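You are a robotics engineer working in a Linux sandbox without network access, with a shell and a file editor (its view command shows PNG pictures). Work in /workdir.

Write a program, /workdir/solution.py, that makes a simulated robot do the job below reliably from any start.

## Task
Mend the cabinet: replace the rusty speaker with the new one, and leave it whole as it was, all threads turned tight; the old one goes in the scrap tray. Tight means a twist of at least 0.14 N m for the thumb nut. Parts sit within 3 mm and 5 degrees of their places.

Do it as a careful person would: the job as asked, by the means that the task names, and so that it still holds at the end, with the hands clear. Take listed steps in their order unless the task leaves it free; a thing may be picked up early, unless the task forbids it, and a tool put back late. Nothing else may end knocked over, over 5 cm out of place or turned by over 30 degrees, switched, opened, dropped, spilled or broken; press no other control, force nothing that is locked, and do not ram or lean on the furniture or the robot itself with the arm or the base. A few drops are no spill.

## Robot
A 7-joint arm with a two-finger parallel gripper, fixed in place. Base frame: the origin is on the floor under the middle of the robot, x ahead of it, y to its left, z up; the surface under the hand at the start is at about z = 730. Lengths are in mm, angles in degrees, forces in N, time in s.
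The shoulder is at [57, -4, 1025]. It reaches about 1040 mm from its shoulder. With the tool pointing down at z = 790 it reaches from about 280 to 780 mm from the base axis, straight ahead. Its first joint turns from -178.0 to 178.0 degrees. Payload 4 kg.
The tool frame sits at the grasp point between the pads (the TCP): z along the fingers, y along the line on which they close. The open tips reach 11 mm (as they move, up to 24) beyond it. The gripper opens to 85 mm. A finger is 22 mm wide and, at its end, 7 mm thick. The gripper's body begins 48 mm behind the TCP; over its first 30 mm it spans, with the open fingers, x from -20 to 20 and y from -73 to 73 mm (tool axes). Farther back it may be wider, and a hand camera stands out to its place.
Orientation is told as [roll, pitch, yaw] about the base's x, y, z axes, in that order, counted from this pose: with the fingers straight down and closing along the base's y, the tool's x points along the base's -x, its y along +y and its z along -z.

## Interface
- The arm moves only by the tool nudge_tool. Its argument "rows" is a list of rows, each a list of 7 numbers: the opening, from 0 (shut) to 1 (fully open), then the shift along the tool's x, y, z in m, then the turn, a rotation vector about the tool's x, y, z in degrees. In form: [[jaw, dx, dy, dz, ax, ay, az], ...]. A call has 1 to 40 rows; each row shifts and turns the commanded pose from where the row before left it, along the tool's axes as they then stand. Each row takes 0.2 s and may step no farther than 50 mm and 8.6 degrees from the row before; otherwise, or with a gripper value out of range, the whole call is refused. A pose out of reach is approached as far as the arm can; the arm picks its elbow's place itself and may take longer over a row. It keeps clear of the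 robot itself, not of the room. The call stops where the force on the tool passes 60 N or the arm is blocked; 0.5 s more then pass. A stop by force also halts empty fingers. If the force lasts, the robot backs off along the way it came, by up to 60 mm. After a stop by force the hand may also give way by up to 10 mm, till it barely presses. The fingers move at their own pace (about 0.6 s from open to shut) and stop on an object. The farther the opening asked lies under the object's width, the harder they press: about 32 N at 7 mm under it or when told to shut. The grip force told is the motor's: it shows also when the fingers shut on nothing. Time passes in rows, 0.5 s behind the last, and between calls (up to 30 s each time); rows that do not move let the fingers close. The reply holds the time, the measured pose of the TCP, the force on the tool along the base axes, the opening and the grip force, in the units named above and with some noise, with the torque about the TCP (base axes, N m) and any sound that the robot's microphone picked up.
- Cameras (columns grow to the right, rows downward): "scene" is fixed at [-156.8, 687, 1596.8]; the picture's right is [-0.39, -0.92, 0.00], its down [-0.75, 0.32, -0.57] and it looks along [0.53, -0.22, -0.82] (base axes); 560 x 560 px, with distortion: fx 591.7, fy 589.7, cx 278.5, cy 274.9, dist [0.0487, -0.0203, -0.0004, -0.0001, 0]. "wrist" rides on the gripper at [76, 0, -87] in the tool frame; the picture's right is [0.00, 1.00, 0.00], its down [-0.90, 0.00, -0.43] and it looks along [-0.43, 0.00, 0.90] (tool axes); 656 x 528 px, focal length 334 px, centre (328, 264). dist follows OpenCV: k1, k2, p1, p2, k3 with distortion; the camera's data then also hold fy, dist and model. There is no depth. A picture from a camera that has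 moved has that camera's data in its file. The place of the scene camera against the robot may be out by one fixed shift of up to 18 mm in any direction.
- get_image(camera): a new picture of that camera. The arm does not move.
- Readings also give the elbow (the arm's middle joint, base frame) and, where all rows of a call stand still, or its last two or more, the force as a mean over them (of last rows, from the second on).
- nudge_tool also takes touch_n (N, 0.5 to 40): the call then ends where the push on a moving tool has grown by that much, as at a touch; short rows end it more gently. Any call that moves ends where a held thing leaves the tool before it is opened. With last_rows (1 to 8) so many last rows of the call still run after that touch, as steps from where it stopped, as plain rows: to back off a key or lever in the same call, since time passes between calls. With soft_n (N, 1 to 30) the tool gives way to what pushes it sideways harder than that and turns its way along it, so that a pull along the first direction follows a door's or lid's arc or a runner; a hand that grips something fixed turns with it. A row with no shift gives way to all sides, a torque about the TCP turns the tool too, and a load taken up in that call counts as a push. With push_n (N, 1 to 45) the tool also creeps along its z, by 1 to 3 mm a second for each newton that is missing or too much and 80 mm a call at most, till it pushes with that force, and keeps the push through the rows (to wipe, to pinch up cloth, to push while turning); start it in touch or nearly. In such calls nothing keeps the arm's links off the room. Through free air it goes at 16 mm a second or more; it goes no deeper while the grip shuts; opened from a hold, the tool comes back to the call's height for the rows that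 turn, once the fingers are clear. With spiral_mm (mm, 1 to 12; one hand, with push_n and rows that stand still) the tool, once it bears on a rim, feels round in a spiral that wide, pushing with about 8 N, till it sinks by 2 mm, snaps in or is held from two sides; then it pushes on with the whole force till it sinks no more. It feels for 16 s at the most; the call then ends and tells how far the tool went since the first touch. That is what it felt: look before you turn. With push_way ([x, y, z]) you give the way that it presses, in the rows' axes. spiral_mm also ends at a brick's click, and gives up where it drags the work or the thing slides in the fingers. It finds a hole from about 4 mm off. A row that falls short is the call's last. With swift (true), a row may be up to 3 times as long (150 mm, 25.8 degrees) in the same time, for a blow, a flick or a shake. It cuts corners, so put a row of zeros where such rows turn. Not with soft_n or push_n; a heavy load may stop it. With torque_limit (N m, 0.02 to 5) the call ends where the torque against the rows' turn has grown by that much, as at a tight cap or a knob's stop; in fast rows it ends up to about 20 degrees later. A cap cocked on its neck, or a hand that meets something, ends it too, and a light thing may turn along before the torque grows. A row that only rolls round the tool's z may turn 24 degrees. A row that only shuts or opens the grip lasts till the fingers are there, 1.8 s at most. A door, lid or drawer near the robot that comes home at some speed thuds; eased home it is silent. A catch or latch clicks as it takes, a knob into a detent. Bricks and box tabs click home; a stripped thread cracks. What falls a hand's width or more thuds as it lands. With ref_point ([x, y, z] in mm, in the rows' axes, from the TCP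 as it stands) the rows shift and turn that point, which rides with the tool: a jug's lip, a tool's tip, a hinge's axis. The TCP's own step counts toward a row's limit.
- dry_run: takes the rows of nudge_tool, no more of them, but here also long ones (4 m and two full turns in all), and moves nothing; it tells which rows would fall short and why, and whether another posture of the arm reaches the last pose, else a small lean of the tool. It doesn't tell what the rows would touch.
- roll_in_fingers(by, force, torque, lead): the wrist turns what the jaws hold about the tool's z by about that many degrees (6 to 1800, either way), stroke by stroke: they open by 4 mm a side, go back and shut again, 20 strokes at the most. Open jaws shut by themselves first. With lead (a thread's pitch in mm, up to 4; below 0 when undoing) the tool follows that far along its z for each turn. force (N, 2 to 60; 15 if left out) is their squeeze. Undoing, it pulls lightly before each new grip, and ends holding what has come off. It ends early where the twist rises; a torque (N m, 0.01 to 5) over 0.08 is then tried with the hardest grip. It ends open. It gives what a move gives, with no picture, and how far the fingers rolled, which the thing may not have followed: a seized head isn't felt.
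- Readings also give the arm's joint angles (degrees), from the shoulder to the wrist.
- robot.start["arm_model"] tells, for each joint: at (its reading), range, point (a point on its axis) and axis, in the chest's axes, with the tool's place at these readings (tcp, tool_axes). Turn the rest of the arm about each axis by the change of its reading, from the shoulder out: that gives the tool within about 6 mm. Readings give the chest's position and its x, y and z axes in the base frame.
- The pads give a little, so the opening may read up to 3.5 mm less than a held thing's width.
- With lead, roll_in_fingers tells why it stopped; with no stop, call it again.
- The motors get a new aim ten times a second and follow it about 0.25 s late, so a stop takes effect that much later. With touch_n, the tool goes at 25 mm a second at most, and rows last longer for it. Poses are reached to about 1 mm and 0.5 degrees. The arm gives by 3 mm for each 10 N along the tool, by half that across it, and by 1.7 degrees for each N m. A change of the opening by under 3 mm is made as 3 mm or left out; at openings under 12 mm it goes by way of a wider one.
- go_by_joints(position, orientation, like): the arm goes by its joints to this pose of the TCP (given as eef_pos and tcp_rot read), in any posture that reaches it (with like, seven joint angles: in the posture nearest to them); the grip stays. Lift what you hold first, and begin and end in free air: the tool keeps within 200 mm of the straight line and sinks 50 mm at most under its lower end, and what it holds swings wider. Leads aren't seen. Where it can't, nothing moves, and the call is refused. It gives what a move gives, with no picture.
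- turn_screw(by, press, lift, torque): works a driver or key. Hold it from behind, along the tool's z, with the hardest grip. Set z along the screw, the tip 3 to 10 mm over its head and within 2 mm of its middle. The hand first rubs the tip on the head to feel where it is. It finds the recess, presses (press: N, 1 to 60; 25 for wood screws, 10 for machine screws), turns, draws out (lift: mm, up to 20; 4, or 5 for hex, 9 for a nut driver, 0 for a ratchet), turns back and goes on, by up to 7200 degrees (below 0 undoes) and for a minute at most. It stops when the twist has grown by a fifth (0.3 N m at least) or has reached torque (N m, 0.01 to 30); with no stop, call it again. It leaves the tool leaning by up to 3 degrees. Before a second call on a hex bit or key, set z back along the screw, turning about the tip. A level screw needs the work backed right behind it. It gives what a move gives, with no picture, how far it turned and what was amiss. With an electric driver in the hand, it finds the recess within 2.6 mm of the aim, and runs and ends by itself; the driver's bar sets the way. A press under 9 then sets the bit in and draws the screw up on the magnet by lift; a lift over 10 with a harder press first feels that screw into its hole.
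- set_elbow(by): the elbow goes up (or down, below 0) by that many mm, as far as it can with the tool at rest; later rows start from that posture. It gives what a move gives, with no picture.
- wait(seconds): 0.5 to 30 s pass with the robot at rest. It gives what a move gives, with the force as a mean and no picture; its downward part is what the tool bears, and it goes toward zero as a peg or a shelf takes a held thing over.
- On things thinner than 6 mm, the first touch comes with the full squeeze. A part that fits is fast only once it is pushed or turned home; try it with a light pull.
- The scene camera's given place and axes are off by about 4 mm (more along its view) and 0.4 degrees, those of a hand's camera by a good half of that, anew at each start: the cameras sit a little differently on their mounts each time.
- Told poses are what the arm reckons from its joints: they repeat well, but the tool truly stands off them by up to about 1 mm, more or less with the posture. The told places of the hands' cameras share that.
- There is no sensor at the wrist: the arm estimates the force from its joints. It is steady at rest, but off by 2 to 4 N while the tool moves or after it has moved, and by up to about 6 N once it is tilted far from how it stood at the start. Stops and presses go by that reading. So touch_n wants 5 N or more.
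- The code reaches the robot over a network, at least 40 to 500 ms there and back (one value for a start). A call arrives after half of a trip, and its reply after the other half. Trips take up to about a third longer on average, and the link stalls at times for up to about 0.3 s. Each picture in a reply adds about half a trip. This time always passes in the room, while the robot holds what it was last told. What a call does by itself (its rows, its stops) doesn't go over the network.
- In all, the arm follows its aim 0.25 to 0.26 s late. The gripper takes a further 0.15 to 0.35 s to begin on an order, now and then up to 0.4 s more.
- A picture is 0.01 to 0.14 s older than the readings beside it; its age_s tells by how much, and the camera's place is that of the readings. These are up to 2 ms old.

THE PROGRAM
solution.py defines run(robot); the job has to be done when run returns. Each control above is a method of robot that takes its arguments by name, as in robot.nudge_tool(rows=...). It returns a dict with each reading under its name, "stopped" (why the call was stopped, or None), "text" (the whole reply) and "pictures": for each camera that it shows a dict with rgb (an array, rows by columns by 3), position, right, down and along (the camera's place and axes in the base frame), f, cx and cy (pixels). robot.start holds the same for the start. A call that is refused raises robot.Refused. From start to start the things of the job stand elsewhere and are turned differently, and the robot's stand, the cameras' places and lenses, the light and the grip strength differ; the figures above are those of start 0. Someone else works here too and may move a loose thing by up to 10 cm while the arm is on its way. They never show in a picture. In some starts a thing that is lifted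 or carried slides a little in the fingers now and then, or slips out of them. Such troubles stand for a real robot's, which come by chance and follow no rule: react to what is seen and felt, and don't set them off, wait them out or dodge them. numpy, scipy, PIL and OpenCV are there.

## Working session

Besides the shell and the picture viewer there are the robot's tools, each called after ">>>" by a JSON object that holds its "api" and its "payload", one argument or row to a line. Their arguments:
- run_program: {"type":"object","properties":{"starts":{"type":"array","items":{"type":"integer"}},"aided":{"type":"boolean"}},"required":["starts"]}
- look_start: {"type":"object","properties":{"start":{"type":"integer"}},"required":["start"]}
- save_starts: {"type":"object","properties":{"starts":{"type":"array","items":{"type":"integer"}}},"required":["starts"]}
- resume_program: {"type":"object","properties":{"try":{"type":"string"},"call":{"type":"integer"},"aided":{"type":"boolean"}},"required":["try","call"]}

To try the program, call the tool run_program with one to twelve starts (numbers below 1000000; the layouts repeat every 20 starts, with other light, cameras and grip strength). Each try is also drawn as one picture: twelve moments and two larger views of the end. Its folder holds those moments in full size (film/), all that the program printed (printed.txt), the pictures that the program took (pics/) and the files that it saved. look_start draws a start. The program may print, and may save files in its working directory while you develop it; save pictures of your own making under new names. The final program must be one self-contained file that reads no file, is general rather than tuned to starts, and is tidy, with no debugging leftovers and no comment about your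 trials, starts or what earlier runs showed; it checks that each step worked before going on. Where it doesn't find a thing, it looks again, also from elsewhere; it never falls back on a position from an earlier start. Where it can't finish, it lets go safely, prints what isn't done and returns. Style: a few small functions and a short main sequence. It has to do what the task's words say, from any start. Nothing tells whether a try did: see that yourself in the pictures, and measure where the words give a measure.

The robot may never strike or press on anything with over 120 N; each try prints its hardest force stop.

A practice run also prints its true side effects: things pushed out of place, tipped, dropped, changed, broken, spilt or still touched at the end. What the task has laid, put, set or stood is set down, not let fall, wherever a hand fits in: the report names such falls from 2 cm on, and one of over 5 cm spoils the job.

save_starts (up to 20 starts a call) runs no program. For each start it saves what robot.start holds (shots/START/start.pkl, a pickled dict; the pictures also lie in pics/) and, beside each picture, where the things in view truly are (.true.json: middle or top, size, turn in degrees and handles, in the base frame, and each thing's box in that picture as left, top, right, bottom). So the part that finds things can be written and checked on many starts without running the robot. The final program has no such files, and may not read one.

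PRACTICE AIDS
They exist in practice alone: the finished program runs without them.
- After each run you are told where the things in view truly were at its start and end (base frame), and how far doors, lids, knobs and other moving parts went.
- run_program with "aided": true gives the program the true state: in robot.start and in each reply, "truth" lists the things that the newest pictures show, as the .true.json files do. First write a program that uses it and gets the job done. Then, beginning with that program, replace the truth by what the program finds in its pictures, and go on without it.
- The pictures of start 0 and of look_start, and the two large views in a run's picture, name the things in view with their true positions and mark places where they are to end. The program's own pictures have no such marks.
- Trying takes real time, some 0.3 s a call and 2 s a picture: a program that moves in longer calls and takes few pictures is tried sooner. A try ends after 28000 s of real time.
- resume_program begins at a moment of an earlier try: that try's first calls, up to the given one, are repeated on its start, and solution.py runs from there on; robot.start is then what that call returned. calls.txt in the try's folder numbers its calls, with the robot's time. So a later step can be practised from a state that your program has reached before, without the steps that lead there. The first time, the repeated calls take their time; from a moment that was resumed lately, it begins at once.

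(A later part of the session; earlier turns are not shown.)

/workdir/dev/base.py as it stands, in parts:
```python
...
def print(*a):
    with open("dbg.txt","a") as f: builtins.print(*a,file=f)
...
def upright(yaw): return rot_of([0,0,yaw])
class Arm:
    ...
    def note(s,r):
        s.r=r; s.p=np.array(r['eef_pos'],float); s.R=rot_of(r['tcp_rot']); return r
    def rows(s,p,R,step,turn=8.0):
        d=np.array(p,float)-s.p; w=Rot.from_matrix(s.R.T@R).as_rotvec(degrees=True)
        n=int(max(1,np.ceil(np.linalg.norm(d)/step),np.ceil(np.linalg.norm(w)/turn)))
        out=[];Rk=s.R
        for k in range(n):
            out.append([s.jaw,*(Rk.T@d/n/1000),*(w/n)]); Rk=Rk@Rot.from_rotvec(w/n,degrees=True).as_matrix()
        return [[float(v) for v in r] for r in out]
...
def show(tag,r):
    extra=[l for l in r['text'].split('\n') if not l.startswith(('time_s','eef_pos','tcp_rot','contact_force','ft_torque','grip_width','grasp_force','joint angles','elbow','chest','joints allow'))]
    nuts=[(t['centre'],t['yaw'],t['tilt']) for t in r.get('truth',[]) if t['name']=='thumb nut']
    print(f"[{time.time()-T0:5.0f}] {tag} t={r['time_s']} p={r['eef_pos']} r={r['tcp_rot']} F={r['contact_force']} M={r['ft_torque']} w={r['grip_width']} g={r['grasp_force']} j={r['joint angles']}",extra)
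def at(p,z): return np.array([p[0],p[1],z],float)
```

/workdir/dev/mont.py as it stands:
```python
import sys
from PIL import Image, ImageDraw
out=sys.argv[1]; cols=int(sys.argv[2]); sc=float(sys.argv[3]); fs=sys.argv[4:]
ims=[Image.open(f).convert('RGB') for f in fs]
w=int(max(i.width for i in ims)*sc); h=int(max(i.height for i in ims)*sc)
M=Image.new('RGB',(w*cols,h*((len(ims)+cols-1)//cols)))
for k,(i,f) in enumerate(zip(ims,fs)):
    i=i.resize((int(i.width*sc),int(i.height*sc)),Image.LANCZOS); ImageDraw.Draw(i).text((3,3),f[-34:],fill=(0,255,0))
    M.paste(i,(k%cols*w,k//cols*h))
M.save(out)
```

>>> {"api": "run_program", "payload": {
  "starts": [10,11,12,13,14,15,16,17,18,19],
  "aided": true
}}

```text
start 10: the program ran to its end; ended at 35 s after 23 calls; force stops 0; side effects: none; picture: runs/007_start10/film.png
truly, at the start (base frame, mm): new speaker middle [345.0, 519.0, 768.0], turned 40.0 degrees; thumb nut middle [434.0, 378.0, 768.0], turned -45.0 degrees; thumb nut middle [519.0, 462.0, 768.0], turned -45.0 degrees; thumb nut middle [519.0, 293.0, 768.0], turned -45.0 degrees; thumb nut middle [604.0, 378.0, 768.0], turned -45.0 degrees; rusty speaker middle [519.0, 378.0, 784.0], turned -45.0 degrees; scrap tray top [697.0, 192.0, 743.0], turned 135.0 degrees; speaker cabinet front middle [519.0, 378.0, 759.0], turned -45.0 degrees; grey job board middle [491.0, 349.0, 734.0], turned -45.0 degrees
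truly, at the end (base frame, mm): new speaker middle [345.0, 519.0, 768.0], turned 40.0 degrees; thumb nut middle [434.0, 378.0, 768.0], turned -45.0 degrees; thumb nut middle [519.0, 462.0, 768.0], turned -45.0 degrees; thumb nut middle [519.0, 293.0, 768.0], turned -45.0 degrees; thumb nut middle [604.0, 378.0, 768.0], turned -45.0 degrees; rusty speaker middle [519.0, 378.0, 784.0], turned -45.0 degrees; scrap tray top [697.0, 192.0, 743.0], turned 135.0 degrees; speaker cabinet front middle [519.0, 378.0, 759.0], turned -45.0 degrees; grey job board middle [491.0, 349.0, 734.0], turned -45.0 degrees; leaflet middle [767.0, 581.0, 863.0], turned -30.0 degrees

start 11: the program ran to its end; ended at 36 s after 23 calls; force stops 0; side effects: none; picture: runs/007_start11/film.png
truly, at the start (base frame, mm): new speaker middle [225.0, 692.0, 768.0], turned 135.0 degrees; thumb nut middle [328.0, 484.0, 768.0], turned -45.0 degrees; thumb nut middle [413.0, 569.0, 768.0], turned -45.0 degrees; thumb nut middle [413.0, 399.0, 768.0], turned -45.0 degrees; thumb nut middle [498.0, 484.0, 768.0], turned -45.0 degrees; rusty speaker middle [413.0, 484.0, 784.0], turned -45.0 degrees; scrap tray top [591.0, 298.0, 743.0], turned 135.0 degrees; grey job board middle [385.0, 455.0, 734.0], turned -45.0 degrees; speaker cabinet front middle [413.0, 484.0, 759.0], turned -45.0 degrees; scrap tray middle [591.0, 298.0, 751.0], turned -45.0 degrees
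truly, at the end (base frame, mm): new speaker middle [225.0, 692.0, 768.0], turned 135.0 degrees; thumb nut middle [328.0, 484.0, 768.0], turned -45.0 degrees; thumb nut middle [413.0, 569.0, 768.0], turned -45.0 degrees; thumb nut middle [413.0, 399.0, 768.0], turned -45.0 degrees; thumb nut middle [498.0, 484.0, 768.0], turned -45.0 degrees; rusty speaker middle [413.0, 484.0, 784.0], turned -45.0 degrees; scrap tray top [591.0, 298.0, 743.0], turned 135.0 degrees; speaker cabinet front middle [413.0, 484.0, 759.0], turned -45.0 degrees; grey job board middle [385.0, 455.0, 734.0], turned -45.0 degrees; leaflet middle [578.0, 766.0, 863.0], turned -63.0 degrees

start 12: the program ran to its end; ended at 44 s after 23 calls; force stops 0; side effects: none; picture: runs/007_start12/film.png
truly, at the start (base frame, mm): new speaker middle [319.0, 520.0, 768.0], turned -117.0 degrees; thumb nut middle [434.0, 378.0, 768.0], turned -45.0 degrees; thumb nut middle [519.0, 462.0, 768.0], turned -45.0 degrees; thumb nut middle [519.0, 293.0, 768.0], turned -45.0 degrees; thumb nut middle [604.0, 378.0, 768.0], turned -45.0 degrees; rusty speaker middle [519.0, 378.0, 784.0], turned -45.0 degrees; scrap tray top [697.0, 192.0, 743.0], turned 135.0 degrees
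truly, at the end (base frame, mm): new speaker middle [319.0, 520.0, 768.0], turned -117.0 degrees; thumb nut middle [434.0, 378.0, 768.0], turned -45.0 degrees; thumb nut middle [519.0, 462.0, 768.0], turned -45.0 degrees; thumb nut middle [519.0, 293.0, 768.0], turned -45.0 degrees; thumb nut middle [604.0, 378.0, 768.0], turned -45.0 degrees; rusty speaker middle [519.0, 378.0, 784.0], turned -45.0 degrees; scrap tray top [697.0, 192.0, 743.0], turned 135.0 degrees; speaker cabinet front middle [519.0, 378.0, 759.0], turned -45.0 degrees; grey job board middle [491.0, 349.0, 734.0], turned -45.0 degrees

start 13: the program ran to its end; ended at 39 s after 23 calls; force stops 0; side effects: none; picture: runs/007_start13/film.png
truly, at the start (base frame, mm): new speaker middle [267.0, 441.0, 768.0], turned 119.0 degrees; thumb nut middle [434.0, 307.0, 768.0], turned -45.0 degrees; thumb nut middle [519.0, 392.0, 768.0], turned -45.0 degrees; thumb nut middle [519.0, 222.0, 768.0], turned -45.0 degrees; thumb nut middle [604.0, 307.0, 768.0], turned -45.0 degrees; rusty speaker middle [519.0, 307.0, 784.0], turned -45.0 degrees; scrap tray top [697.0, 122.0, 743.0], turned 135.0 degrees; speaker cabinet front middle [519.0, 307.0, 759.0], turned -45.0 degrees; grey job board middle [491.0, 279.0, 734.0], turned -45.0 degrees
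truly, at the end (base frame, mm): new speaker middle [267.0, 441.0, 768.0], turned 119.0 degrees; thumb nut middle [434.0, 307.0, 768.0], turned -45.0 degrees; thumb nut middle [519.0, 392.0, 768.0], turned -45.0 degrees; thumb nut middle [519.0, 222.0, 768.0], turned -45.0 degrees; thumb nut middle [604.0, 307.0, 768.0], turned -45.0 degrees; rusty speaker middle [519.0, 307.0, 784.0], turned -45.0 degrees; scrap tray top [697.0, 122.0, 743.0], turned 135.0 degrees; grey job board middle [491.0, 279.0, 734.0], turned -45.0 degrees; speaker cabinet front middle [519.0, 307.0, 759.0], turned -45.0 degrees; leaflet middle [628.0, 544.0, 863.0], turned -44.0 degrees

start 14: the program ran to its end; ended at 42 s after 23 calls; force stops 0; side effects: none; picture: runs/007_start14/film.png
truly, at the start (base frame, mm): new speaker middle [273.0, 544.0, 768.0], turned -147.0 degrees; thumb nut middle [434.0, 448.0, 768.0], turned -45.0 degrees; thumb nut middle [519.0, 533.0, 768.0], turned -45.0 degrees; thumb nut middle [519.0, 363.0, 768.0], turned -45.0 degrees; thumb nut middle [604.0, 448.0, 768.0], turned -45.0 degrees; rusty speaker middle [519.0, 448.0, 784.0], turned -45.0 degrees; scrap tray top [697.0, 263.0, 743.0], turned 135.0 degrees
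truly, at the end (base frame, mm): new speaker middle [273.0, 544.0, 768.0], turned -147.0 degrees; thumb nut middle [434.0, 448.0, 768.0], turned -45.0 degrees; thumb nut middle [519.0, 533.0, 768.0], turned -45.0 degrees; thumb nut middle [519.0, 363.0, 768.0], turned -45.0 degrees; thumb nut middle [604.0, 448.0, 768.0], turned -45.0 degrees; rusty speaker middle [519.0, 448.0, 784.0], turned -45.0 degrees; scrap tray top [697.0, 263.0, 743.0], turned 135.0 degrees; grey job board middle [491.0, 420.0, 734.0], turned -45.0 degrees; speaker cabinet front middle [519.0, 448.0, 759.0], turned -45.0 degrees

start 15: the program ran to its end; ended at 35 s after 23 calls; force stops 0; side effects: none; picture: runs/007_start15/film.png
truly, at the start (base frame, mm): new speaker middle [252.0, 672.0, 768.0], turned -55.0 degrees; thumb nut middle [363.0, 448.0, 768.0], turned -45.0 degrees; thumb nut middle [448.0, 533.0, 768.0], turned -45.0 degrees; thumb nut middle [448.0, 363.0, 768.0], turned -45.0 degrees; thumb nut middle [533.0, 448.0, 768.0], turned -45.0 degrees; rusty speaker middle [448.0, 448.0, 784.0], turned -45.0 degrees; scrap tray top [626.0, 263.0, 743.0], turned 135.0 degrees; scrap tray middle [626.0, 263.0, 751.0], turned -45.0 degrees; grey job board middle [420.0, 420.0, 734.0], turned -45.0 degrees; speaker cabinet front middle [448.0, 448.0, 759.0], turned -45.0 degrees
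truly, at the end (base frame, mm): new speaker middle [252.0, 672.0, 768.0], turned -55.0 degrees; thumb nut middle [363.0, 448.0, 768.0], turned -45.0 degrees; thumb nut middle [448.0, 533.0, 768.0], turned -45.0 degrees; thumb nut middle [448.0, 363.0, 768.0], turned -45.0 degrees; thumb nut middle [533.0, 448.0, 768.0], turned -45.0 degrees; rusty speaker middle [448.0, 448.0, 784.0], turned -45.0 degrees; scrap tray top [626.0, 263.0, 743.0], turned 135.0 degrees; speaker cabinet front middle [448.0, 448.0, 759.0], turned -45.0 degrees; grey job board middle [420.0, 420.0, 734.0], turned -45.0 degrees

start 16: the program ran to its end; ended at 35 s after 23 calls; force stops 0; side effects: none; picture: runs/007_start16/film.png
truly, at the start (base frame, mm): new speaker middle [240.0, 511.0, 768.0], turned 144.0 degrees; thumb nut middle [363.0, 378.0, 768.0], turned -45.0 degrees; thumb nut middle [448.0, 462.0, 768.0], turned -45.0 degrees; thumb nut middle [448.0, 293.0, 768.0], turned -45.0 degrees; thumb nut middle [533.0, 378.0, 768.0], turned -45.0 degrees; rusty speaker middle [448.0, 378.0, 784.0], turned -45.0 degrees; scrap tray top [626.0, 192.0, 743.0], turned 135.0 degrees; speaker cabinet front middle [448.0, 378.0, 759.0], turned -45.0 degrees; grey job board middle [420.0, 349.0, 734.0], turned -45.0 degrees; scrap tray middle [626.0, 192.0, 751.0], turned -45.0 degrees
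truly, at the end (base frame, mm): new speaker middle [240.0, 511.0, 768.0], turned 144.0 degrees; thumb nut middle [363.0, 378.0, 768.0], turned -45.0 degrees; thumb nut middle [448.0, 462.0, 768.0], turned -45.0 degrees; thumb nut middle [533.0, 378.0, 768.0], turned -45.0 degrees; rusty speaker middle [448.0, 378.0, 784.0], turned -45.0 degrees; scrap tray top [626.0, 192.0, 743.0], turned 135.0 degrees; speaker cabinet front middle [448.0, 378.0, 759.0], turned -45.0 degrees; grey job board middle [420.0, 349.0, 734.0], turned -45.0 degrees; leaflet middle [586.0, 623.0, 863.0], turned -52.0 degrees

start 17: the program ran to its end; ended at 39 s after 23 calls; force stops 0; side effects: none; picture: runs/007_start17/film.png
truly, at the start (base frame, mm): new speaker middle [235.0, 742.0, 768.0], turned -121.0 degrees; thumb nut middle [363.0, 519.0, 768.0], turned -45.0 degrees; thumb nut middle [448.0, 604.0, 768.0], turned -45.0 degrees; thumb nut middle [448.0, 434.0, 768.0], turned -45.0 degrees; thumb nut middle [533.0, 519.0, 768.0], turned -45.0 degrees; rusty speaker middle [448.0, 519.0, 784.0], turned -45.0 degrees; scrap tray top [626.0, 334.0, 743.0], turned 135.0 degrees
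truly, at the end (base frame, mm): new speaker middle [235.0, 742.0, 768.0], turned -121.0 degrees; thumb nut middle [363.0, 519.0, 768.0], turned -45.0 degrees; thumb nut middle [448.0, 604.0, 768.0], turned -45.0 degrees; thumb nut middle [448.0, 434.0, 768.0], turned -45.0 degrees; thumb nut middle [533.0, 519.0, 768.0], turned -45.0 degrees; rusty speaker middle [448.0, 519.0, 784.0], turned -45.0 degrees; scrap tray top [626.0, 334.0, 743.0], turned 135.0 degrees; speaker cabinet front middle [448.0, 519.0, 759.0], turned -45.0 degrees; grey job board middle [420.0, 491.0, 734.0], turned -45.0 degrees

start 18: the program ran to its end; ended at 45 s after 23 calls; force stops 0; side effects: none; picture: runs/007_start18/film.png
truly, at the start (base frame, mm): new speaker middle [356.0, 637.0, 768.0], turned -160.0 degrees; thumb nut middle [470.0, 413.0, 768.0], turned -45.0 degrees; thumb nut middle [554.0, 498.0, 768.0], turned -45.0 degrees; thumb nut middle [554.0, 328.0, 768.0], turned -45.0 degrees; thumb nut middle [639.0, 413.0, 768.0], turned -45.0 degrees; rusty speaker middle [554.0, 413.0, 784.0], turned -45.0 degrees; scrap tray top [733.0, 228.0, 743.0], turned 135.0 degrees; grey job board middle [526.0, 385.0, 734.0], turned -45.0 degrees; speaker cabinet front middle [554.0, 413.0, 759.0], turned -45.0 degrees; scrap tray middle [733.0, 228.0, 751.0], turned -45.0 degrees
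truly, at the end (base frame, mm): new speaker middle [356.0, 637.0, 768.0], turned -160.0 degrees; thumb nut middle [470.0, 413.0, 768.0], turned -45.0 degrees; thumb nut middle [554.0, 498.0, 768.0], turned -45.0 degrees; thumb nut middle [554.0, 328.0, 768.0], turned -45.0 degrees; thumb nut middle [639.0, 413.0, 768.0], turned -45.0 degrees; rusty speaker middle [554.0, 413.0, 784.0], turned -45.0 degrees; scrap tray top [733.0, 228.0, 743.0], turned 135.0 degrees; speaker cabinet front middle [554.0, 413.0, 759.0], turned -45.0 degrees; grey job board middle [526.0, 385.0, 734.0], turned -45.0 degrees; leaflet middle [785.0, 589.0, 863.0], turned -58.0 degrees

start 19: the program ran to its end; ended at 33 s after 23 calls; force stops 0; side effects: none; picture: runs/007_start19/film.png
truly, at the start (base frame, mm): new speaker middle [150.0, 475.0, 768.0], turned 94.0 degrees; thumb nut middle [328.0, 342.0, 768.0], turned -45.0 degrees; thumb nut middle [413.0, 427.0, 768.0], turned -45.0 degrees; thumb nut middle [413.0, 257.0, 768.0], turned -45.0 degrees; thumb nut middle [498.0, 342.0, 768.0], turned -45.0 degrees; rusty speaker middle [413.0, 342.0, 784.0], turned -45.0 degrees; scrap tray top [591.0, 157.0, 743.0], turned 135.0 degrees; grey job board middle [385.0, 314.0, 734.0], turned -45.0 degrees; speaker cabinet front middle [413.0, 342.0, 759.0], turned -45.0 degrees
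truly, at the end (base frame, mm): new speaker middle [150.0, 475.0, 768.0], turned 94.0 degrees; thumb nut middle [328.0, 342.0, 768.0], turned -45.0 degrees; thumb nut middle [413.0, 427.0, 768.0], turned -45.0 degrees; thumb nut middle [413.0, 257.0, 768.0], turned -45.0 degrees; thumb nut middle [498.0, 342.0, 768.0], turned -45.0 degrees; rusty speaker middle [413.0, 342.0, 784.0], turned -45.0 degrees; scrap tray top [591.0, 157.0, 743.0], turned 135.0 degrees; grey job board middle [385.0, 314.0, 734.0], turned -45.0 degrees; speaker cabinet front middle [413.0, 342.0, 759.0], turned -45.0 degrees; mailer left front ear middle [238.0, 320.0, 525.0], turned to -0.0 degrees (shut 90.0, open 0.0); leaflet middle [537.0, 617.0, 863.0], turned -52.0 degrees; mailer front wall middle [313.0, 243.0, 525.0], turned to 0.0 degrees (shut 90.0, open 0.0)
truly, parts that move: mailer front wall turns from 90 (shut) to 0 (open) degrees: 0 at the start, 0 to 0 on the way, 0 at the end; mailer right front ear turns from 90 (shut) to 0 (open) degrees: -0 at the start, -0 to -0 on the way, -0 at the end; mailer left front ear turns from 90 (shut) to 0 (open) degrees: -0 at the start, -0 to -0 on the way, -0 at the end
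```

```bash
cd /workdir; python3 -c "
import pickle,glob,numpy as np
for i in range(20):
    L=pickle.load(open(glob.glob(f'runs/00[67]_start{i}/log.pkl')[0],'rb'))
    th={t['name']:t for e in L for t in e['truth'] if 'centre' in t}
    c=np.array(th['rusty speaker']['centre'][:2]); 
    uv=lambda d:np.round([(d[0]+d[1])/2**.5,(d[1]-d[0])/2**.5])
    l=th.get('leaflet'); s=''
    if l:
        y=np.radians(l['yaw']); nrm=np.array([-np.sin(y),np.cos(y)]); 
        nuts=[c+d for d in ([85,0],[0,85])]
        s=f\"leaflet uv {uv(np.array(l['centre'][:2])-c)} yaw {l['yaw']} foot edge from far nuts {[round(float((np.array(l['centre'][:2])-n)@nrm-96.5)) for n in nuts]}\"
    ns=[tuple(t['centre'][:2]) for e in L for t in e['truth'] if t['name']=='new speaker']
    ch=[(k,L[k]['tag']) for k in range(len(L)) for t in L[k]['truth'] if t['name']=='new speaker' and tuple(t['centre'][:2])!=ns[0]][:1]
    print(i,s,sorted(set(ns)),ch, set(tuple(t['centre'][:2]) for e in L for t in e['truth'] if t['name']=='scrap tray' and 'centre' in t))
"; python3 dev/mont.py pics/a.png 5 0.5 $(for i in $(seq 0 19); do ls runs/00[67]_start$i/pics/*wrist.png | sed -n 2p; done)
```

```text
0 leaflet uv [353. -13.] yaw -60.0 foot edge from far nuts [174, 205] [(122.0, 547.0), (184.0, 611.0)] [(8, 'new')] {(556.0, 263.0)}
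1 leaflet uv [278.  76.] yaw -50.0 foot edge from far nuts [109, 119] [(166.0, 487.0)] [] {(591.0, 228.0)}
2 leaflet uv [323. -13.] yaw -50.0 foot edge from far nuts [161, 172] [(245.0, 598.0)] [] {(626.0, 192.0)}
3 leaflet uv [272. -58.] yaw -40.0 foot edge from far nuts [114, 104] [(197.0, 619.0)] [] {(626.0, 334.0)}
4 leaflet uv [274.  39.] yaw -36.0 foot edge from far nuts [130, 111] [(292.0, 631.0)] [] {(697.0, 192.0)}
5 leaflet uv [ 335. -136.] yaw -31.0 foot edge from far nuts [152, 123] [(350.0, 657.0)] [] {(662.0, 298.0)}
6 leaflet uv [252. -62.] yaw -45.0 foot edge from far nuts [96, 96] [(271.0, 504.0)] [] {(697.0, 192.0)}
7 leaflet uv [308.  54.] yaw -41.0 foot edge from far nuts [159, 151] [(164.0, 533.0), (227.0, 591.0)] [(8, 'new')] {(591.0, 228.0)}
8 leaflet uv [291.  53.] yaw -56.0 foot edge from far nuts [108, 131] [(228.0, 552.0)] [] {(662.0, 228.0)}
9 leaflet uv [331.  -8.] yaw -43.0 foot edge from far nuts [176, 172] [(264.0, 512.0)] [] {(626.0, 192.0)}
10 leaflet uv [319. -32.] yaw -30.0 foot edge from far nuts [161, 130] [(345.0, 519.0)] [] {(697.0, 192.0)}
11 leaflet uv [316.  83.] yaw -63.0 foot edge from far nuts [103, 140] [(225.0, 692.0)] [] {(591.0, 298.0)}
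12 leaflet uv [358. -92.] yaw -65.0 foot edge from far nuts [194, 235] [(319.0, 520.0)] [] {(697.0, 192.0)}
13 leaflet uv [245.  91.] yaw -44.0 foot edge from far nuts [91, 89] [(267.0, 441.0)] [] {(697.0, 122.0)}
14 leaflet uv [270. -66.] yaw -47.0 foot edge from far nuts [114, 118] [(273.0, 544.0)] [] {(697.0, 263.0)}
15 leaflet uv [308. -64.] yaw -45.0 foot edge from far nuts [151, 151] [(252.0, 672.0)] [] {(626.0, 263.0)}
16 leaflet uv [271.  76.] yaw -52.0 foot edge from far nuts [96, 111] [(240.0, 511.0)] [] {(626.0, 192.0)}
17 leaflet uv [320. -58.] yaw -38.0 foot edge from far nuts [161, 147] [(235.0, 742.0)] [] {(626.0, 334.0)}
18 leaflet uv [288. -39.] yaw -58.0 foot edge from far nuts [121, 148] [(356.0, 637.0)] [] {(733.0, 228.0)}
19 leaflet uv [282. 107.] yaw -52.0 foot edge from far nuts [104, 118] [(150.0, 475.0)] [] {(591.0, 157.0)}
```

View /workdir/pics/a.png

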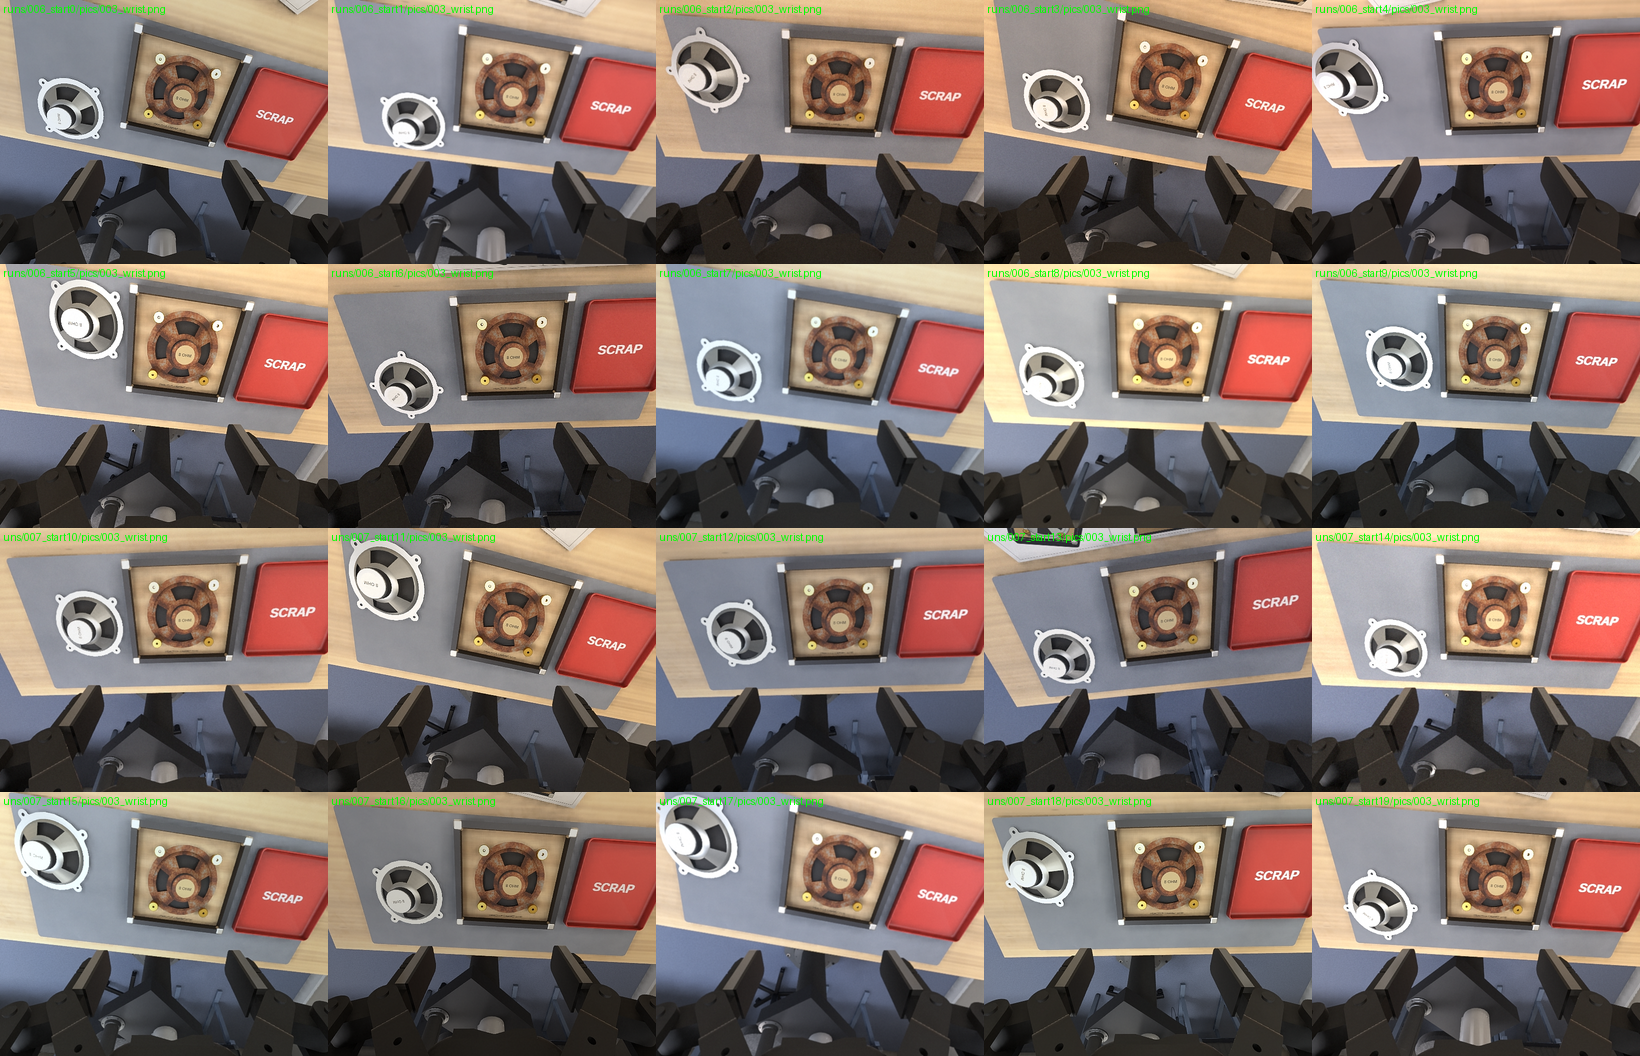

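```bash
cd /workdir; cat >> dev/base.py <<'EOF'
class Arm2(Arm):
    def __init__(s,robot):
        Arm.__init__(s,robot); s.sync(); s.log=[]
    def sync(s): s.ap=s.p.copy(); s.aR=s.R.copy()
    def go(s,tag,rows,**kw):
        r=s.note(s.robot.nudge_tool(rows=[[float(v) for v in x] for x in rows],**kw))
        for x in rows:
            s.ap=s.ap+s.aR@np.array(x[1:4])*1000; s.aR=s.aR@Rot.from_rotvec(x[4:7],degrees=True).as_matrix()
        s.jaw=rows[-1][0]
        if r['stopped'] or 'push_n' in kw: s.sync()
        if tag: show(tag,r)
        return r
    def move(s,p,R=None,step=40,tag='move',**kw):
        R=s.aR if R is None else R
        mp,mR=s.p,s.R; s.p,s.R=s.ap,s.aR; rows=s.rows(p,R,step); s.p,s.R=mp,mR
        r=s.go(tag,rows,**kw)
        if not kw:
            s.ap=s.ap+.3*(s.p-s.ap); s.aR=s.aR@Rot.from_rotvec(.3*Rot.from_matrix(s.aR.T@s.R).as_rotvec()).as_matrix()
        return r
    def settle(s,p,R,tol=.35,n=6):
        for k in range(n):
            s.move(p,R,tag=None)
            if np.linalg.norm((s.p-p)[:2])<tol: break
        print('settle',k+1,np.round(s.p-p,2))
    def pic(s,tag,cam='wrist'):
        r=s.robot.get_image(camera=cam); s.log.append(dict(tag=tag,pic=r['pictures'][cam],truth=r.get('truth'),p=s.p,R=s.R,w=s.r['grip_width'],j=s.r['joint angles']))
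        pickle.dump(s.log,open('log.pkl','wb')); print('pic',tag,[(t['centre'],t['yaw'],t['tilt']) for t in r.get('truth',[]) if t['name']=='thumb nut'][:1])
EOF
cat dev/base.py > solution.py; cat >> solution.py <<'EOF'
def run(robot):
    a=Arm2(robot); a.jaw=shut=15/85; op=32/85
    c=np.array([377.6,448.3,0]); u=np.array([1,1,0])/2**.5; v=np.array([-1,1,0])/2**.5
    nut=c+[-84.85,0,0]; R=upright(-135)
    a.move(at(nut,835),upright(-60)); a.move(at(nut,835),R); a.pic('held')
    a.move(at(nut+25*u,825),R); a.pic('stud'); a.move(at(nut+25*u,835),R)
    spot=c-160*u+60*v
    a.move(at(spot,835),R); a.move(at(spot,780),R); a.move(at(spot,765),R,step=1.5,touch_n=5); z=a.p[2]
    a.go('open',[[op,0,0,0,0,0,0]]); a.move(at(spot,810),R); a.pic('parked')
    a.settle(at(spot,z-1),R); a.pic('around'); a.go('shut',[[shut,0,0,0,0,0,0]]); a.move(at(spot,835),R); a.pic('held')
    R=upright(0); a.move(at(nut,835),R)
    for off in (0,3,2,1.5,1,0):
        p=nut+[0,off,0]
        a.settle(at(p,z+29),R); a.move(at(p,z+18),R,step=1,touch_n=6,tag=f'touch off {off}'); a.move(at(p,z+29),R,tag=None)
    a.pic('over')
EOF
```

```text
(no output)
```

>>> {"api": "resume_program", "payload": {
  "try": "005_start0",
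  "call": 47,
  "aided": true
}}

```text
refused: call: 1 to 46 in that try
```

```bash
cd /workdir; D=$(ls -d runs/*_start0* | tail -1); echo $D; cat $D/dbg.txt | sed 's/ j=.*\] \[/ [/' | cut -c1-200; python3 dev/mont.py pics/a.png 3 0.9 $(ls $D/pics/*wrist.png | tail -6)
```

```text
runs/006_start0
cat: runs/006_start0/dbg.txt: No such file or directory
```

View /workdir/pics/a.png

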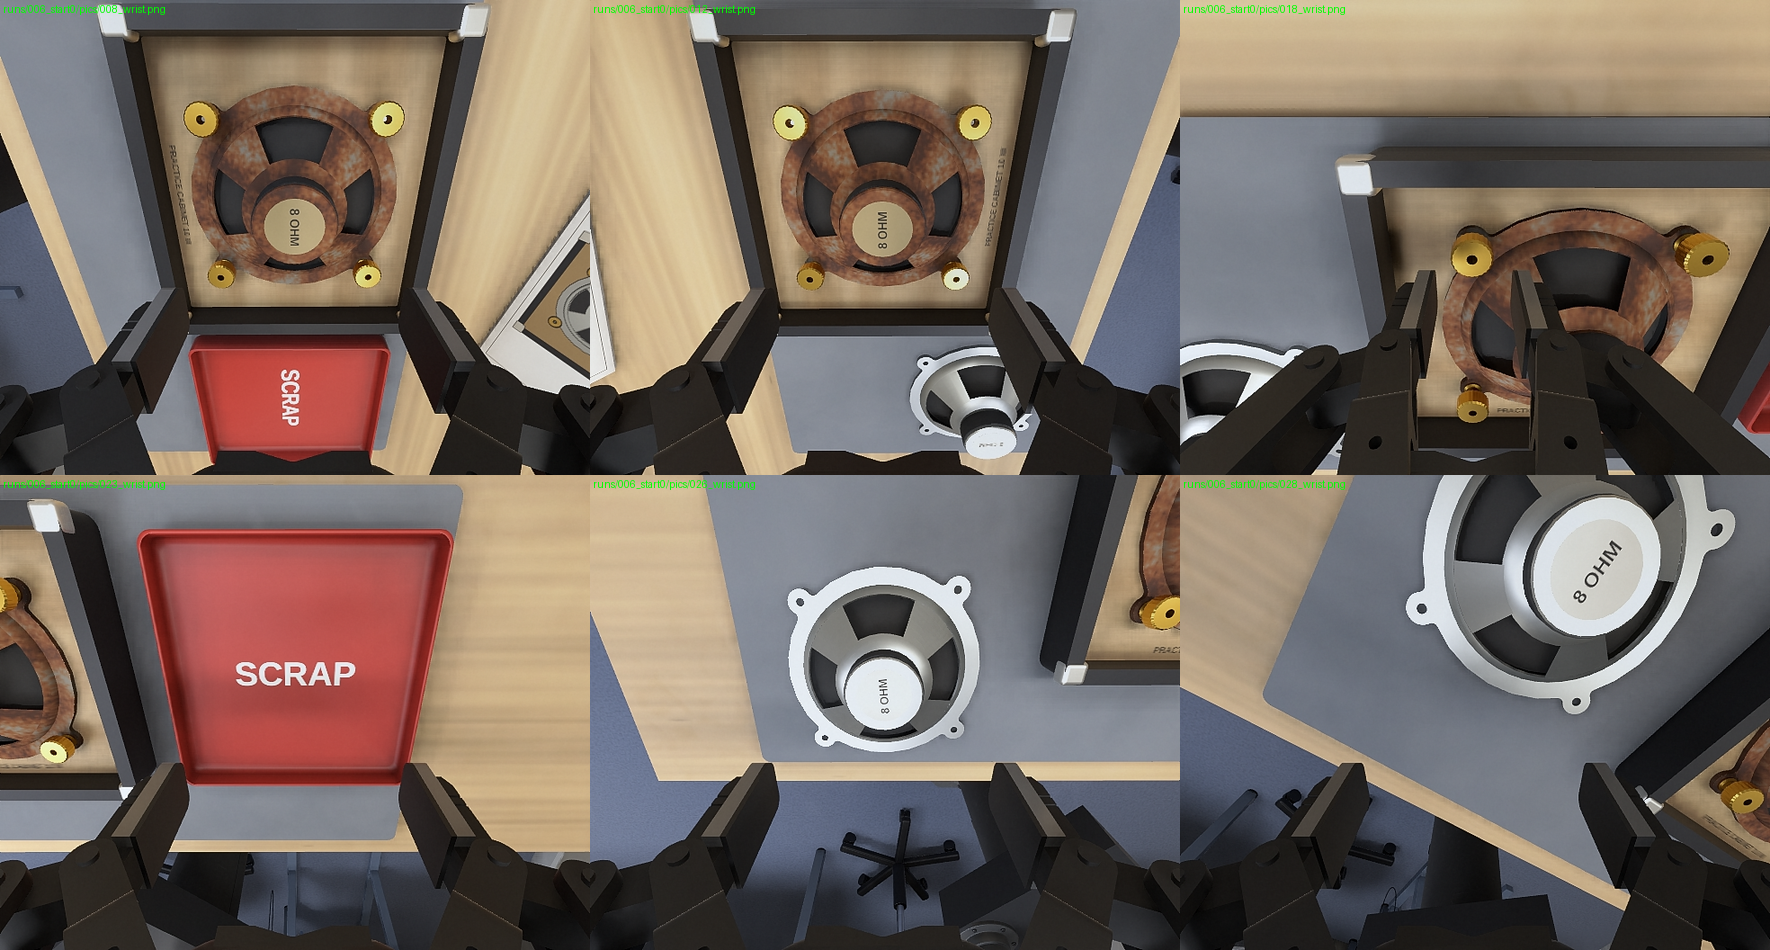

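>>> {"api": "resume_program", "payload": {
  "try": "005_start0",
  "call": 46,
  "aided": true
}}

```text
start 0: the program ran to its end; ended at 195 s after 61 calls; force stops 0; side effects: cab nut is still touched; picture: runs/008_start0/film.png
truly, at the start (base frame, mm): new speaker middle [122.0, 547.0, 768.0], turned 49.0 degrees; thumb nut middle [293.0, 448.0, 768.0], turned -45.0 degrees; thumb nut middle [378.0, 533.0, 768.0], turned -45.0 degrees; thumb nut middle [378.0, 363.0, 768.0], turned -45.0 degrees; thumb nut middle [462.0, 448.0, 768.0], turned -45.0 degrees; rusty speaker middle [378.0, 448.0, 784.0], turned -45.0 degrees; scrap tray top [556.0, 263.0, 743.0], turned 135.0 degrees; scrap tray middle [556.0, 263.0, 751.0], turned -45.0 degrees
truly, at the end (base frame, mm): new speaker middle [123.0, 547.0, 768.0], turned 49.0 degrees; thumb nut middle [292.0, 449.0, 779.0], turned 6.0 degrees; thumb nut middle [378.0, 533.0, 768.0], turned -45.0 degrees; thumb nut middle [463.0, 448.0, 768.0], turned -45.0 degrees; rusty speaker middle [378.0, 448.0, 784.0], turned -45.0 degrees; grey job board middle [349.0, 420.0, 734.0], turned -45.0 degrees; speaker cabinet front middle [378.0, 448.0, 759.0], turned -45.0 degrees; scrap tray middle [556.0, 263.0, 751.0], turned -45.0 degrees; leaflet middle [637.0, 688.0, 863.0], turned -60.0 degrees
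```

```bash
cd /workdir; D=$(ls -d runs/* | tail -1); echo $D; cat $D/dbg.txt | sed 's/ j=.*\] \[/ [/' | cut -c1-170; python3 dev/mont.py pics/a.png 3 0.8 $(ls $D/pics/*wrist.png | tail -6)
```

```text
runs/008_start0
[  319] move t=135.3 p=[292.4, 448.6, 834.5] r=[0.0, -0.2, -59.9] F=[2.3, -0.1, 0.0] M=[0.25, 0.28, -0.26] w=22.0 g=24.9 []
[  323] move t=137.9 p=[292.9, 448.3, 834.4] r=[0.1, -0.1, -135.0] F=[2.8, 0.8, 1.9] M=[0.13, 0.37, -0.03] w=22.0 g=24.7 []
pic held [([294.0, 449.0, 812.0], -131.0, 0)]
[  326] move t=138.8 p=[309.9, 466.0, 824.2] r=[0.2, -0.2, -134.9] F=[0.6, -2.2, 1.1] M=[0.41, 0.15, 0.01] w=22.0 g=25.1 []
pic stud [([311.0, 466.0, 802.0], -131.0, 0)]
[  329] move t=139.7 p=[310.9, 465.9, 835.1] r=[0.2, 0.0, -135.0] F=[-0.3, -0.7, 2.6] M=[0.31, -0.03, -0.15] w=22.0 g=24.3 []
[  331] move t=141.0 p=[222.3, 377.3, 835.5] r=[0.1, 0.3, -134.9] F=[2.6, 0.1, 1.6] M=[0.15, 0.42, -0.06] w=22.0 g=24.9 []
[  332] move t=142.0 p=[221.6, 377.5, 779.3] r=[0.1, 0.2, -134.9] F=[1.5, -1.3, 1.2] M=[0.24, 0.29, 0.12] w=22.0 g=25.2 []
[  337] move t=144.2 p=[221.3, 377.9, 771.2] r=[0.1, 0.2, -134.9] F=[1.6, -1.1, 1.8] M=[0.42, 0.17, -0.11] w=22.0 g=24.8 ["stopped in row 8: the force on the tool changed
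[  339] open t=145.3 p=[221.3, 377.9, 771.2] r=[0.1, 0.2, -134.9] F=[1.6, -1.0, 1.4] M=[0.42, 0.18, -0.11] w=32.0 g=0.0 ['mean force: [1.52, -1.07, 1.44]']
[  340] move t=146.1 p=[222.6, 378.3, 809.9] r=[-0.2, -0.3, -134.9] F=[3.2, -2.8, 0.9] M=[0.51, 0.42, -0.18] w=32.0 g=0.0 []
pic parked [([222.0, 378.0, 748.0], -131.0, 0)]
settle 6 [ 0.46 -0.09 -0.1 ]
pic around [([222.0, 378.0, 748.0], -131.0, 0)]
[  350] shut t=152.3 p=[222.2, 377.6, 770.1] r=[0.0, 0.0, -135.1] F=[0.8, -1.1, 0.9] M=[0.35, 0.16, -0.16] w=22.0 g=25.0 ['mean force: [1.13, -0.71, 0.9]']
[  352] move t=153.3 p=[222.5, 377.0, 835.1] r=[0.0, 0.1, -135.1] F=[0.4, -1.5, -0.4] M=[0.35, 0.11, -0.12] w=22.0 g=24.6 []
pic held [([223.0, 377.0, 813.0], -131.0, 0)]
[  360] move t=157.4 p=[292.7, 448.4, 835.0] r=[0.0, 0.1, -0.3] F=[0.8, -0.4, -0.2] M=[0.33, 0.19, -0.19] w=22.0 g=25.1 []
settle 1 [-0.15  0.    0.5 ]
[  368] touch off 0 t=160.9 p=[293.2, 448.5, 795.0] r=[0.0, 0.0, 0.1] F=[1.3, 0.1, 0.5] M=[0.37, 0.03, -0.05] w=22.0 g=24.6 ["stopped in row 11: the force on the tool cha
settle 6 [ 0.25 -1.    0.3 ]
[  390] touch off 3 t=168.0 p=[292.9, 450.6, 800.8] r=[-0.1, 0.1, 0.0] F=[2.3, -3.1, 3.6] M=[0.01, 0.28, -0.27] w=22.0 g=24.7 ["stopped in row 5: the force on the tool ch
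settle 1 [0.05 0.   0.8 ]
[  399] touch off 2 t=171.1 p=[292.2, 452.5, 801.2] r=[0.0, -0.1, -0.1] F=[0.9, -0.9, 3.7] M=[0.25, 0.12, -0.15] w=22.0 g=24.5 ["stopped in row 5: the force on the tool c
settle 6 [ 0.05 -0.3   0.1 ]
[  425] touch off 1.5 t=179.7 p=[293.0, 448.8, 795.0] r=[-0.1, -0.1, -0.1] F=[1.7, -0.3, 1.1] M=[0.04, 0.4, -0.06] w=22.0 g=24.4 ["stopped in row 6: the force on the tool
settle 6 [0.05 0.5  0.1 ]
[  447] touch off 1 t=187.6 p=[293.1, 449.3, 799.7] r=[0.1, 0.1, 0.1] F=[2.2, -1.3, 2.3] M=[0.32, 0.3, 0.02] w=22.0 g=24.0 ["stopped in row 6: the force on the tool chang
settle 5 [ 0.05 -0.3  -0.2 ]
[  462] touch off 0 t=194.1 p=[293.2, 448.4, 795.1] r=[-0.3, 0.2, 0.1] F=[2.0, -1.4, 3.3] M=[0.51, 0.22, -0.2] w=22.0 g=24.8 ["stopped in row 7: the force on the tool cha
pic over [([292.0, 449.0, 779.0], 6.0, 0)]
```

View /workdir/pics/a.png

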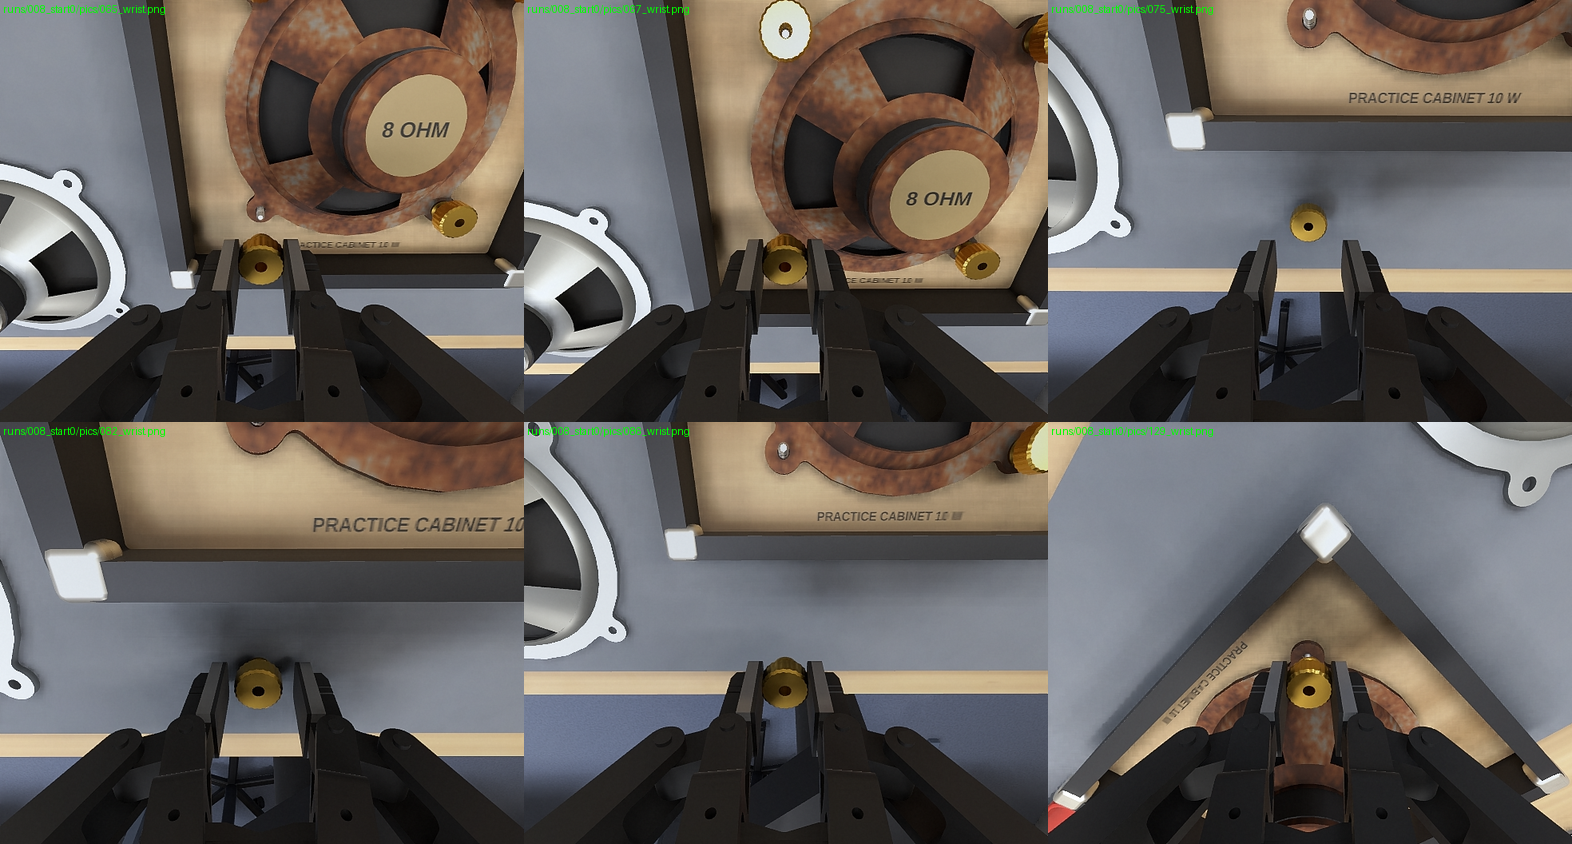

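```bash
cd /workdir; tail -2 runs/008_start0/calls.txt; cat dev/base.py > solution.py; cat >> solution.py <<'EOF'
def run(robot):
    a=Arm2(robot); a.jaw=shut=15/85; op=32/85
    c=np.array([377.6,448.3,0]); nut=c+[-84.85,0,0]; R=upright(-135)
    a.move(at(nut,806),upright(0),tag=None); a.move(at(nut,806),R,tag=None)
    for off in ([2,0,0],[-.8,-1,0]):
        p=nut+off
        a.move(at(p,806),R,tag=None); a.move(at(p,790),R,step=1.5,touch_n=6,tag=f'touch off {off}')
        a.go('spiral',[[shut,0,0,0,0,0,0]]*3,push_n=8,spiral_mm=4)
        a.move(a.p+[0,0,1],R,tag='rest')
        a.move(at(a.p,806),R,tag=None)
    R=upright(9); a.move(at(nut,806),R,tag=None); a.settle(at(nut,804),R)
    a.move(at(nut,790),R,step=1.5,touch_n=6,tag='touch')
    for k in range(10):
        rows=[] if k==0 else [[op,0,0,0,0,0,0]]+[[op,0,0,0,0,0,-24]]*12
        if rows: a.go(None,rows+[[shut,0,0,0,0,0,0]])
        r=a.go('stroke',[[shut,0,0,0.64/12000,0,0,24]]*12,torque_limit=0.1)
        if r['stopped']: break
        if k<2:
            a.go('pull',[[shut,0,0,-0.003,0,0,0]]); a.go('back',[[shut,0,0,0.003,0,0,0]])
    a.pic('down')
    a.go('open',[[op,0,0,0,0,0,0]])
    a.move(a.ap,upright(-135)) if k<0 else None
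EOF
```

```text
106 194.9 s nudge_tool
107 194.9 s get_image
```

>>> {"api": "resume_program", "payload": {
  "try": "008_start0",
  "call": 106,
  "aided": true
}}

```text
start 0: the program ran to its end; ended at 226 s after 18 calls; force stops 0; side effects: cab nut is still touched; picture: runs/009_start0/film.png
truly, at the start (base frame, mm): new speaker middle [122.0, 547.0, 768.0], turned 49.0 degrees; thumb nut middle [293.0, 448.0, 768.0], turned -45.0 degrees; thumb nut middle [378.0, 533.0, 768.0], turned -45.0 degrees; thumb nut middle [378.0, 363.0, 768.0], turned -45.0 degrees; thumb nut middle [462.0, 448.0, 768.0], turned -45.0 degrees; rusty speaker middle [378.0, 448.0, 784.0], turned -45.0 degrees; scrap tray top [556.0, 263.0, 743.0], turned 135.0 degrees; scrap tray middle [556.0, 263.0, 751.0], turned -45.0 degrees
truly, at the end (base frame, mm): new speaker middle [123.0, 547.0, 768.0], turned 49.0 degrees; thumb nut middle [292.0, 451.0, 778.0], turned 20.0 degrees; thumb nut middle [375.0, 529.0, 768.0], turned -44.0 degrees; thumb nut middle [462.0, 447.0, 768.0], turned -44.0 degrees; rusty speaker middle [377.0, 445.0, 784.0], turned -44.0 degrees; grey job board middle [349.0, 420.0, 734.0], turned -45.0 degrees; speaker cabinet front middle [377.0, 445.0, 759.0], turned -44.0 degrees; scrap tray middle [556.0, 263.0, 751.0], turned -45.0 degrees; leaflet middle [637.0, 688.0, 863.0], turned -60.0 degrees
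```

```bash
cd /workdir; D=$(ls -d runs/* | tail -1); echo $D; cat $D/dbg.txt | sed 's/ j=[^]]*\]//' | cut -c1-330
```

```text
runs/009_start0
[  147] touch off [2, 0, 0] t=202.2 p=[294.8, 447.6, 801.3] r=[0.3, -0.1, -135.1] F=[-0.1, -2.2, 2.7] M=[0.1, 0.05, -0.1] w=22.0 g=25.1 ["stopped in row 6: the force on the tool changed by as much as was asked; the commanded pose now lies on the row's line, as far along as the tool got"]
[  161] spiral t=207.5 p=[292.0, 448.0, 794.8] r=[0.4, 0.1, -135.1] F=[1.1, -0.6, 3.2] M=[0.15, -0.03, -0.08] w=21.6 g=24.5 ['mean force: [0.61, -2.7, 8.67]', 'the tool went since the first touch: [-2.9, 0.5, -6.4]', 'stopped in row 3: it sank and bears again, or is held from two sides; the commanded pose is now the measured one
[  165] rest t=208.3 p=[292.1, 448.0, 794.9] r=[0.2, -0.1, -135.1] F=[-0.3, -0.3, 1.5] M=[0.25, -0.09, -0.14] w=21.6 g=24.4 []
[  172] touch off [-0.8, -1, 0] t=211.7 p=[291.9, 447.2, 801.3] r=[0.0, 0.0, -135.1] F=[1.7, -1.7, 2.3] M=[0.54, 0.32, -0.32] w=21.6 g=24.3 ["stopped in row 6: the force on the tool changed by as much as was asked; the commanded pose now lies on the row's line, as far along as the tool got"]
[  184] spiral t=216.0 p=[292.0, 444.2, 795.2] r=[0.0, 0.4, -135.3] F=[1.2, -1.5, 3.0] M=[0.37, 0.07, -0.12] w=21.6 g=23.7 ['mean force: [1.5, -2.66, 8.35]', 'the tool went since the first touch: [0.2, -2.8, -6.3]', 'stopped in row 3: it sank and bears again, or is held from two sides; the commanded pose is now the measured one'
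[  187] rest t=216.8 p=[292.0, 444.4, 795.2] r=[0.1, 0.0, -135.1] F=[2.5, -0.6, 1.0] M=[0.37, 0.36, -0.3] w=21.6 g=23.7 []
settle 1 [-0.05 -0.1  -0.3 ]
[  199] touch t=224.1 p=[292.6, 448.2, 801.2] r=[0.1, 0.1, 8.9] F=[1.6, -0.9, 2.2] M=[0.32, 0.3, -0.25] w=21.6 g=23.8 ["stopped in row 5: the force on the tool changed by as much as was asked; the commanded pose now lies on the row's line, as far along as the tool got"]
[  201] stroke t=225.0 p=[293.3, 447.6, 801.3] r=[0.0, 0.1, 5.5] F=[0.3, -0.1, 0.8] M=[0.1, 0.17, -0.21] w=21.6 g=23.7 ['stopped in row 2: the torque grew by the amount asked; the commanded pose is now the measured one']
pic down [([293.0, 448.0, 779.0], 18.0, 0)]
[  205] open t=226.3 p=[292.5, 448.0, 801.3] r=[0.0, 0.1, 5.4] F=[1.1, 0.5, 1.4] M=[0.02, 0.28, -0.3] w=31.7 g=0.4 ['mean force: [1.08, 0.34, 1.35]']
```

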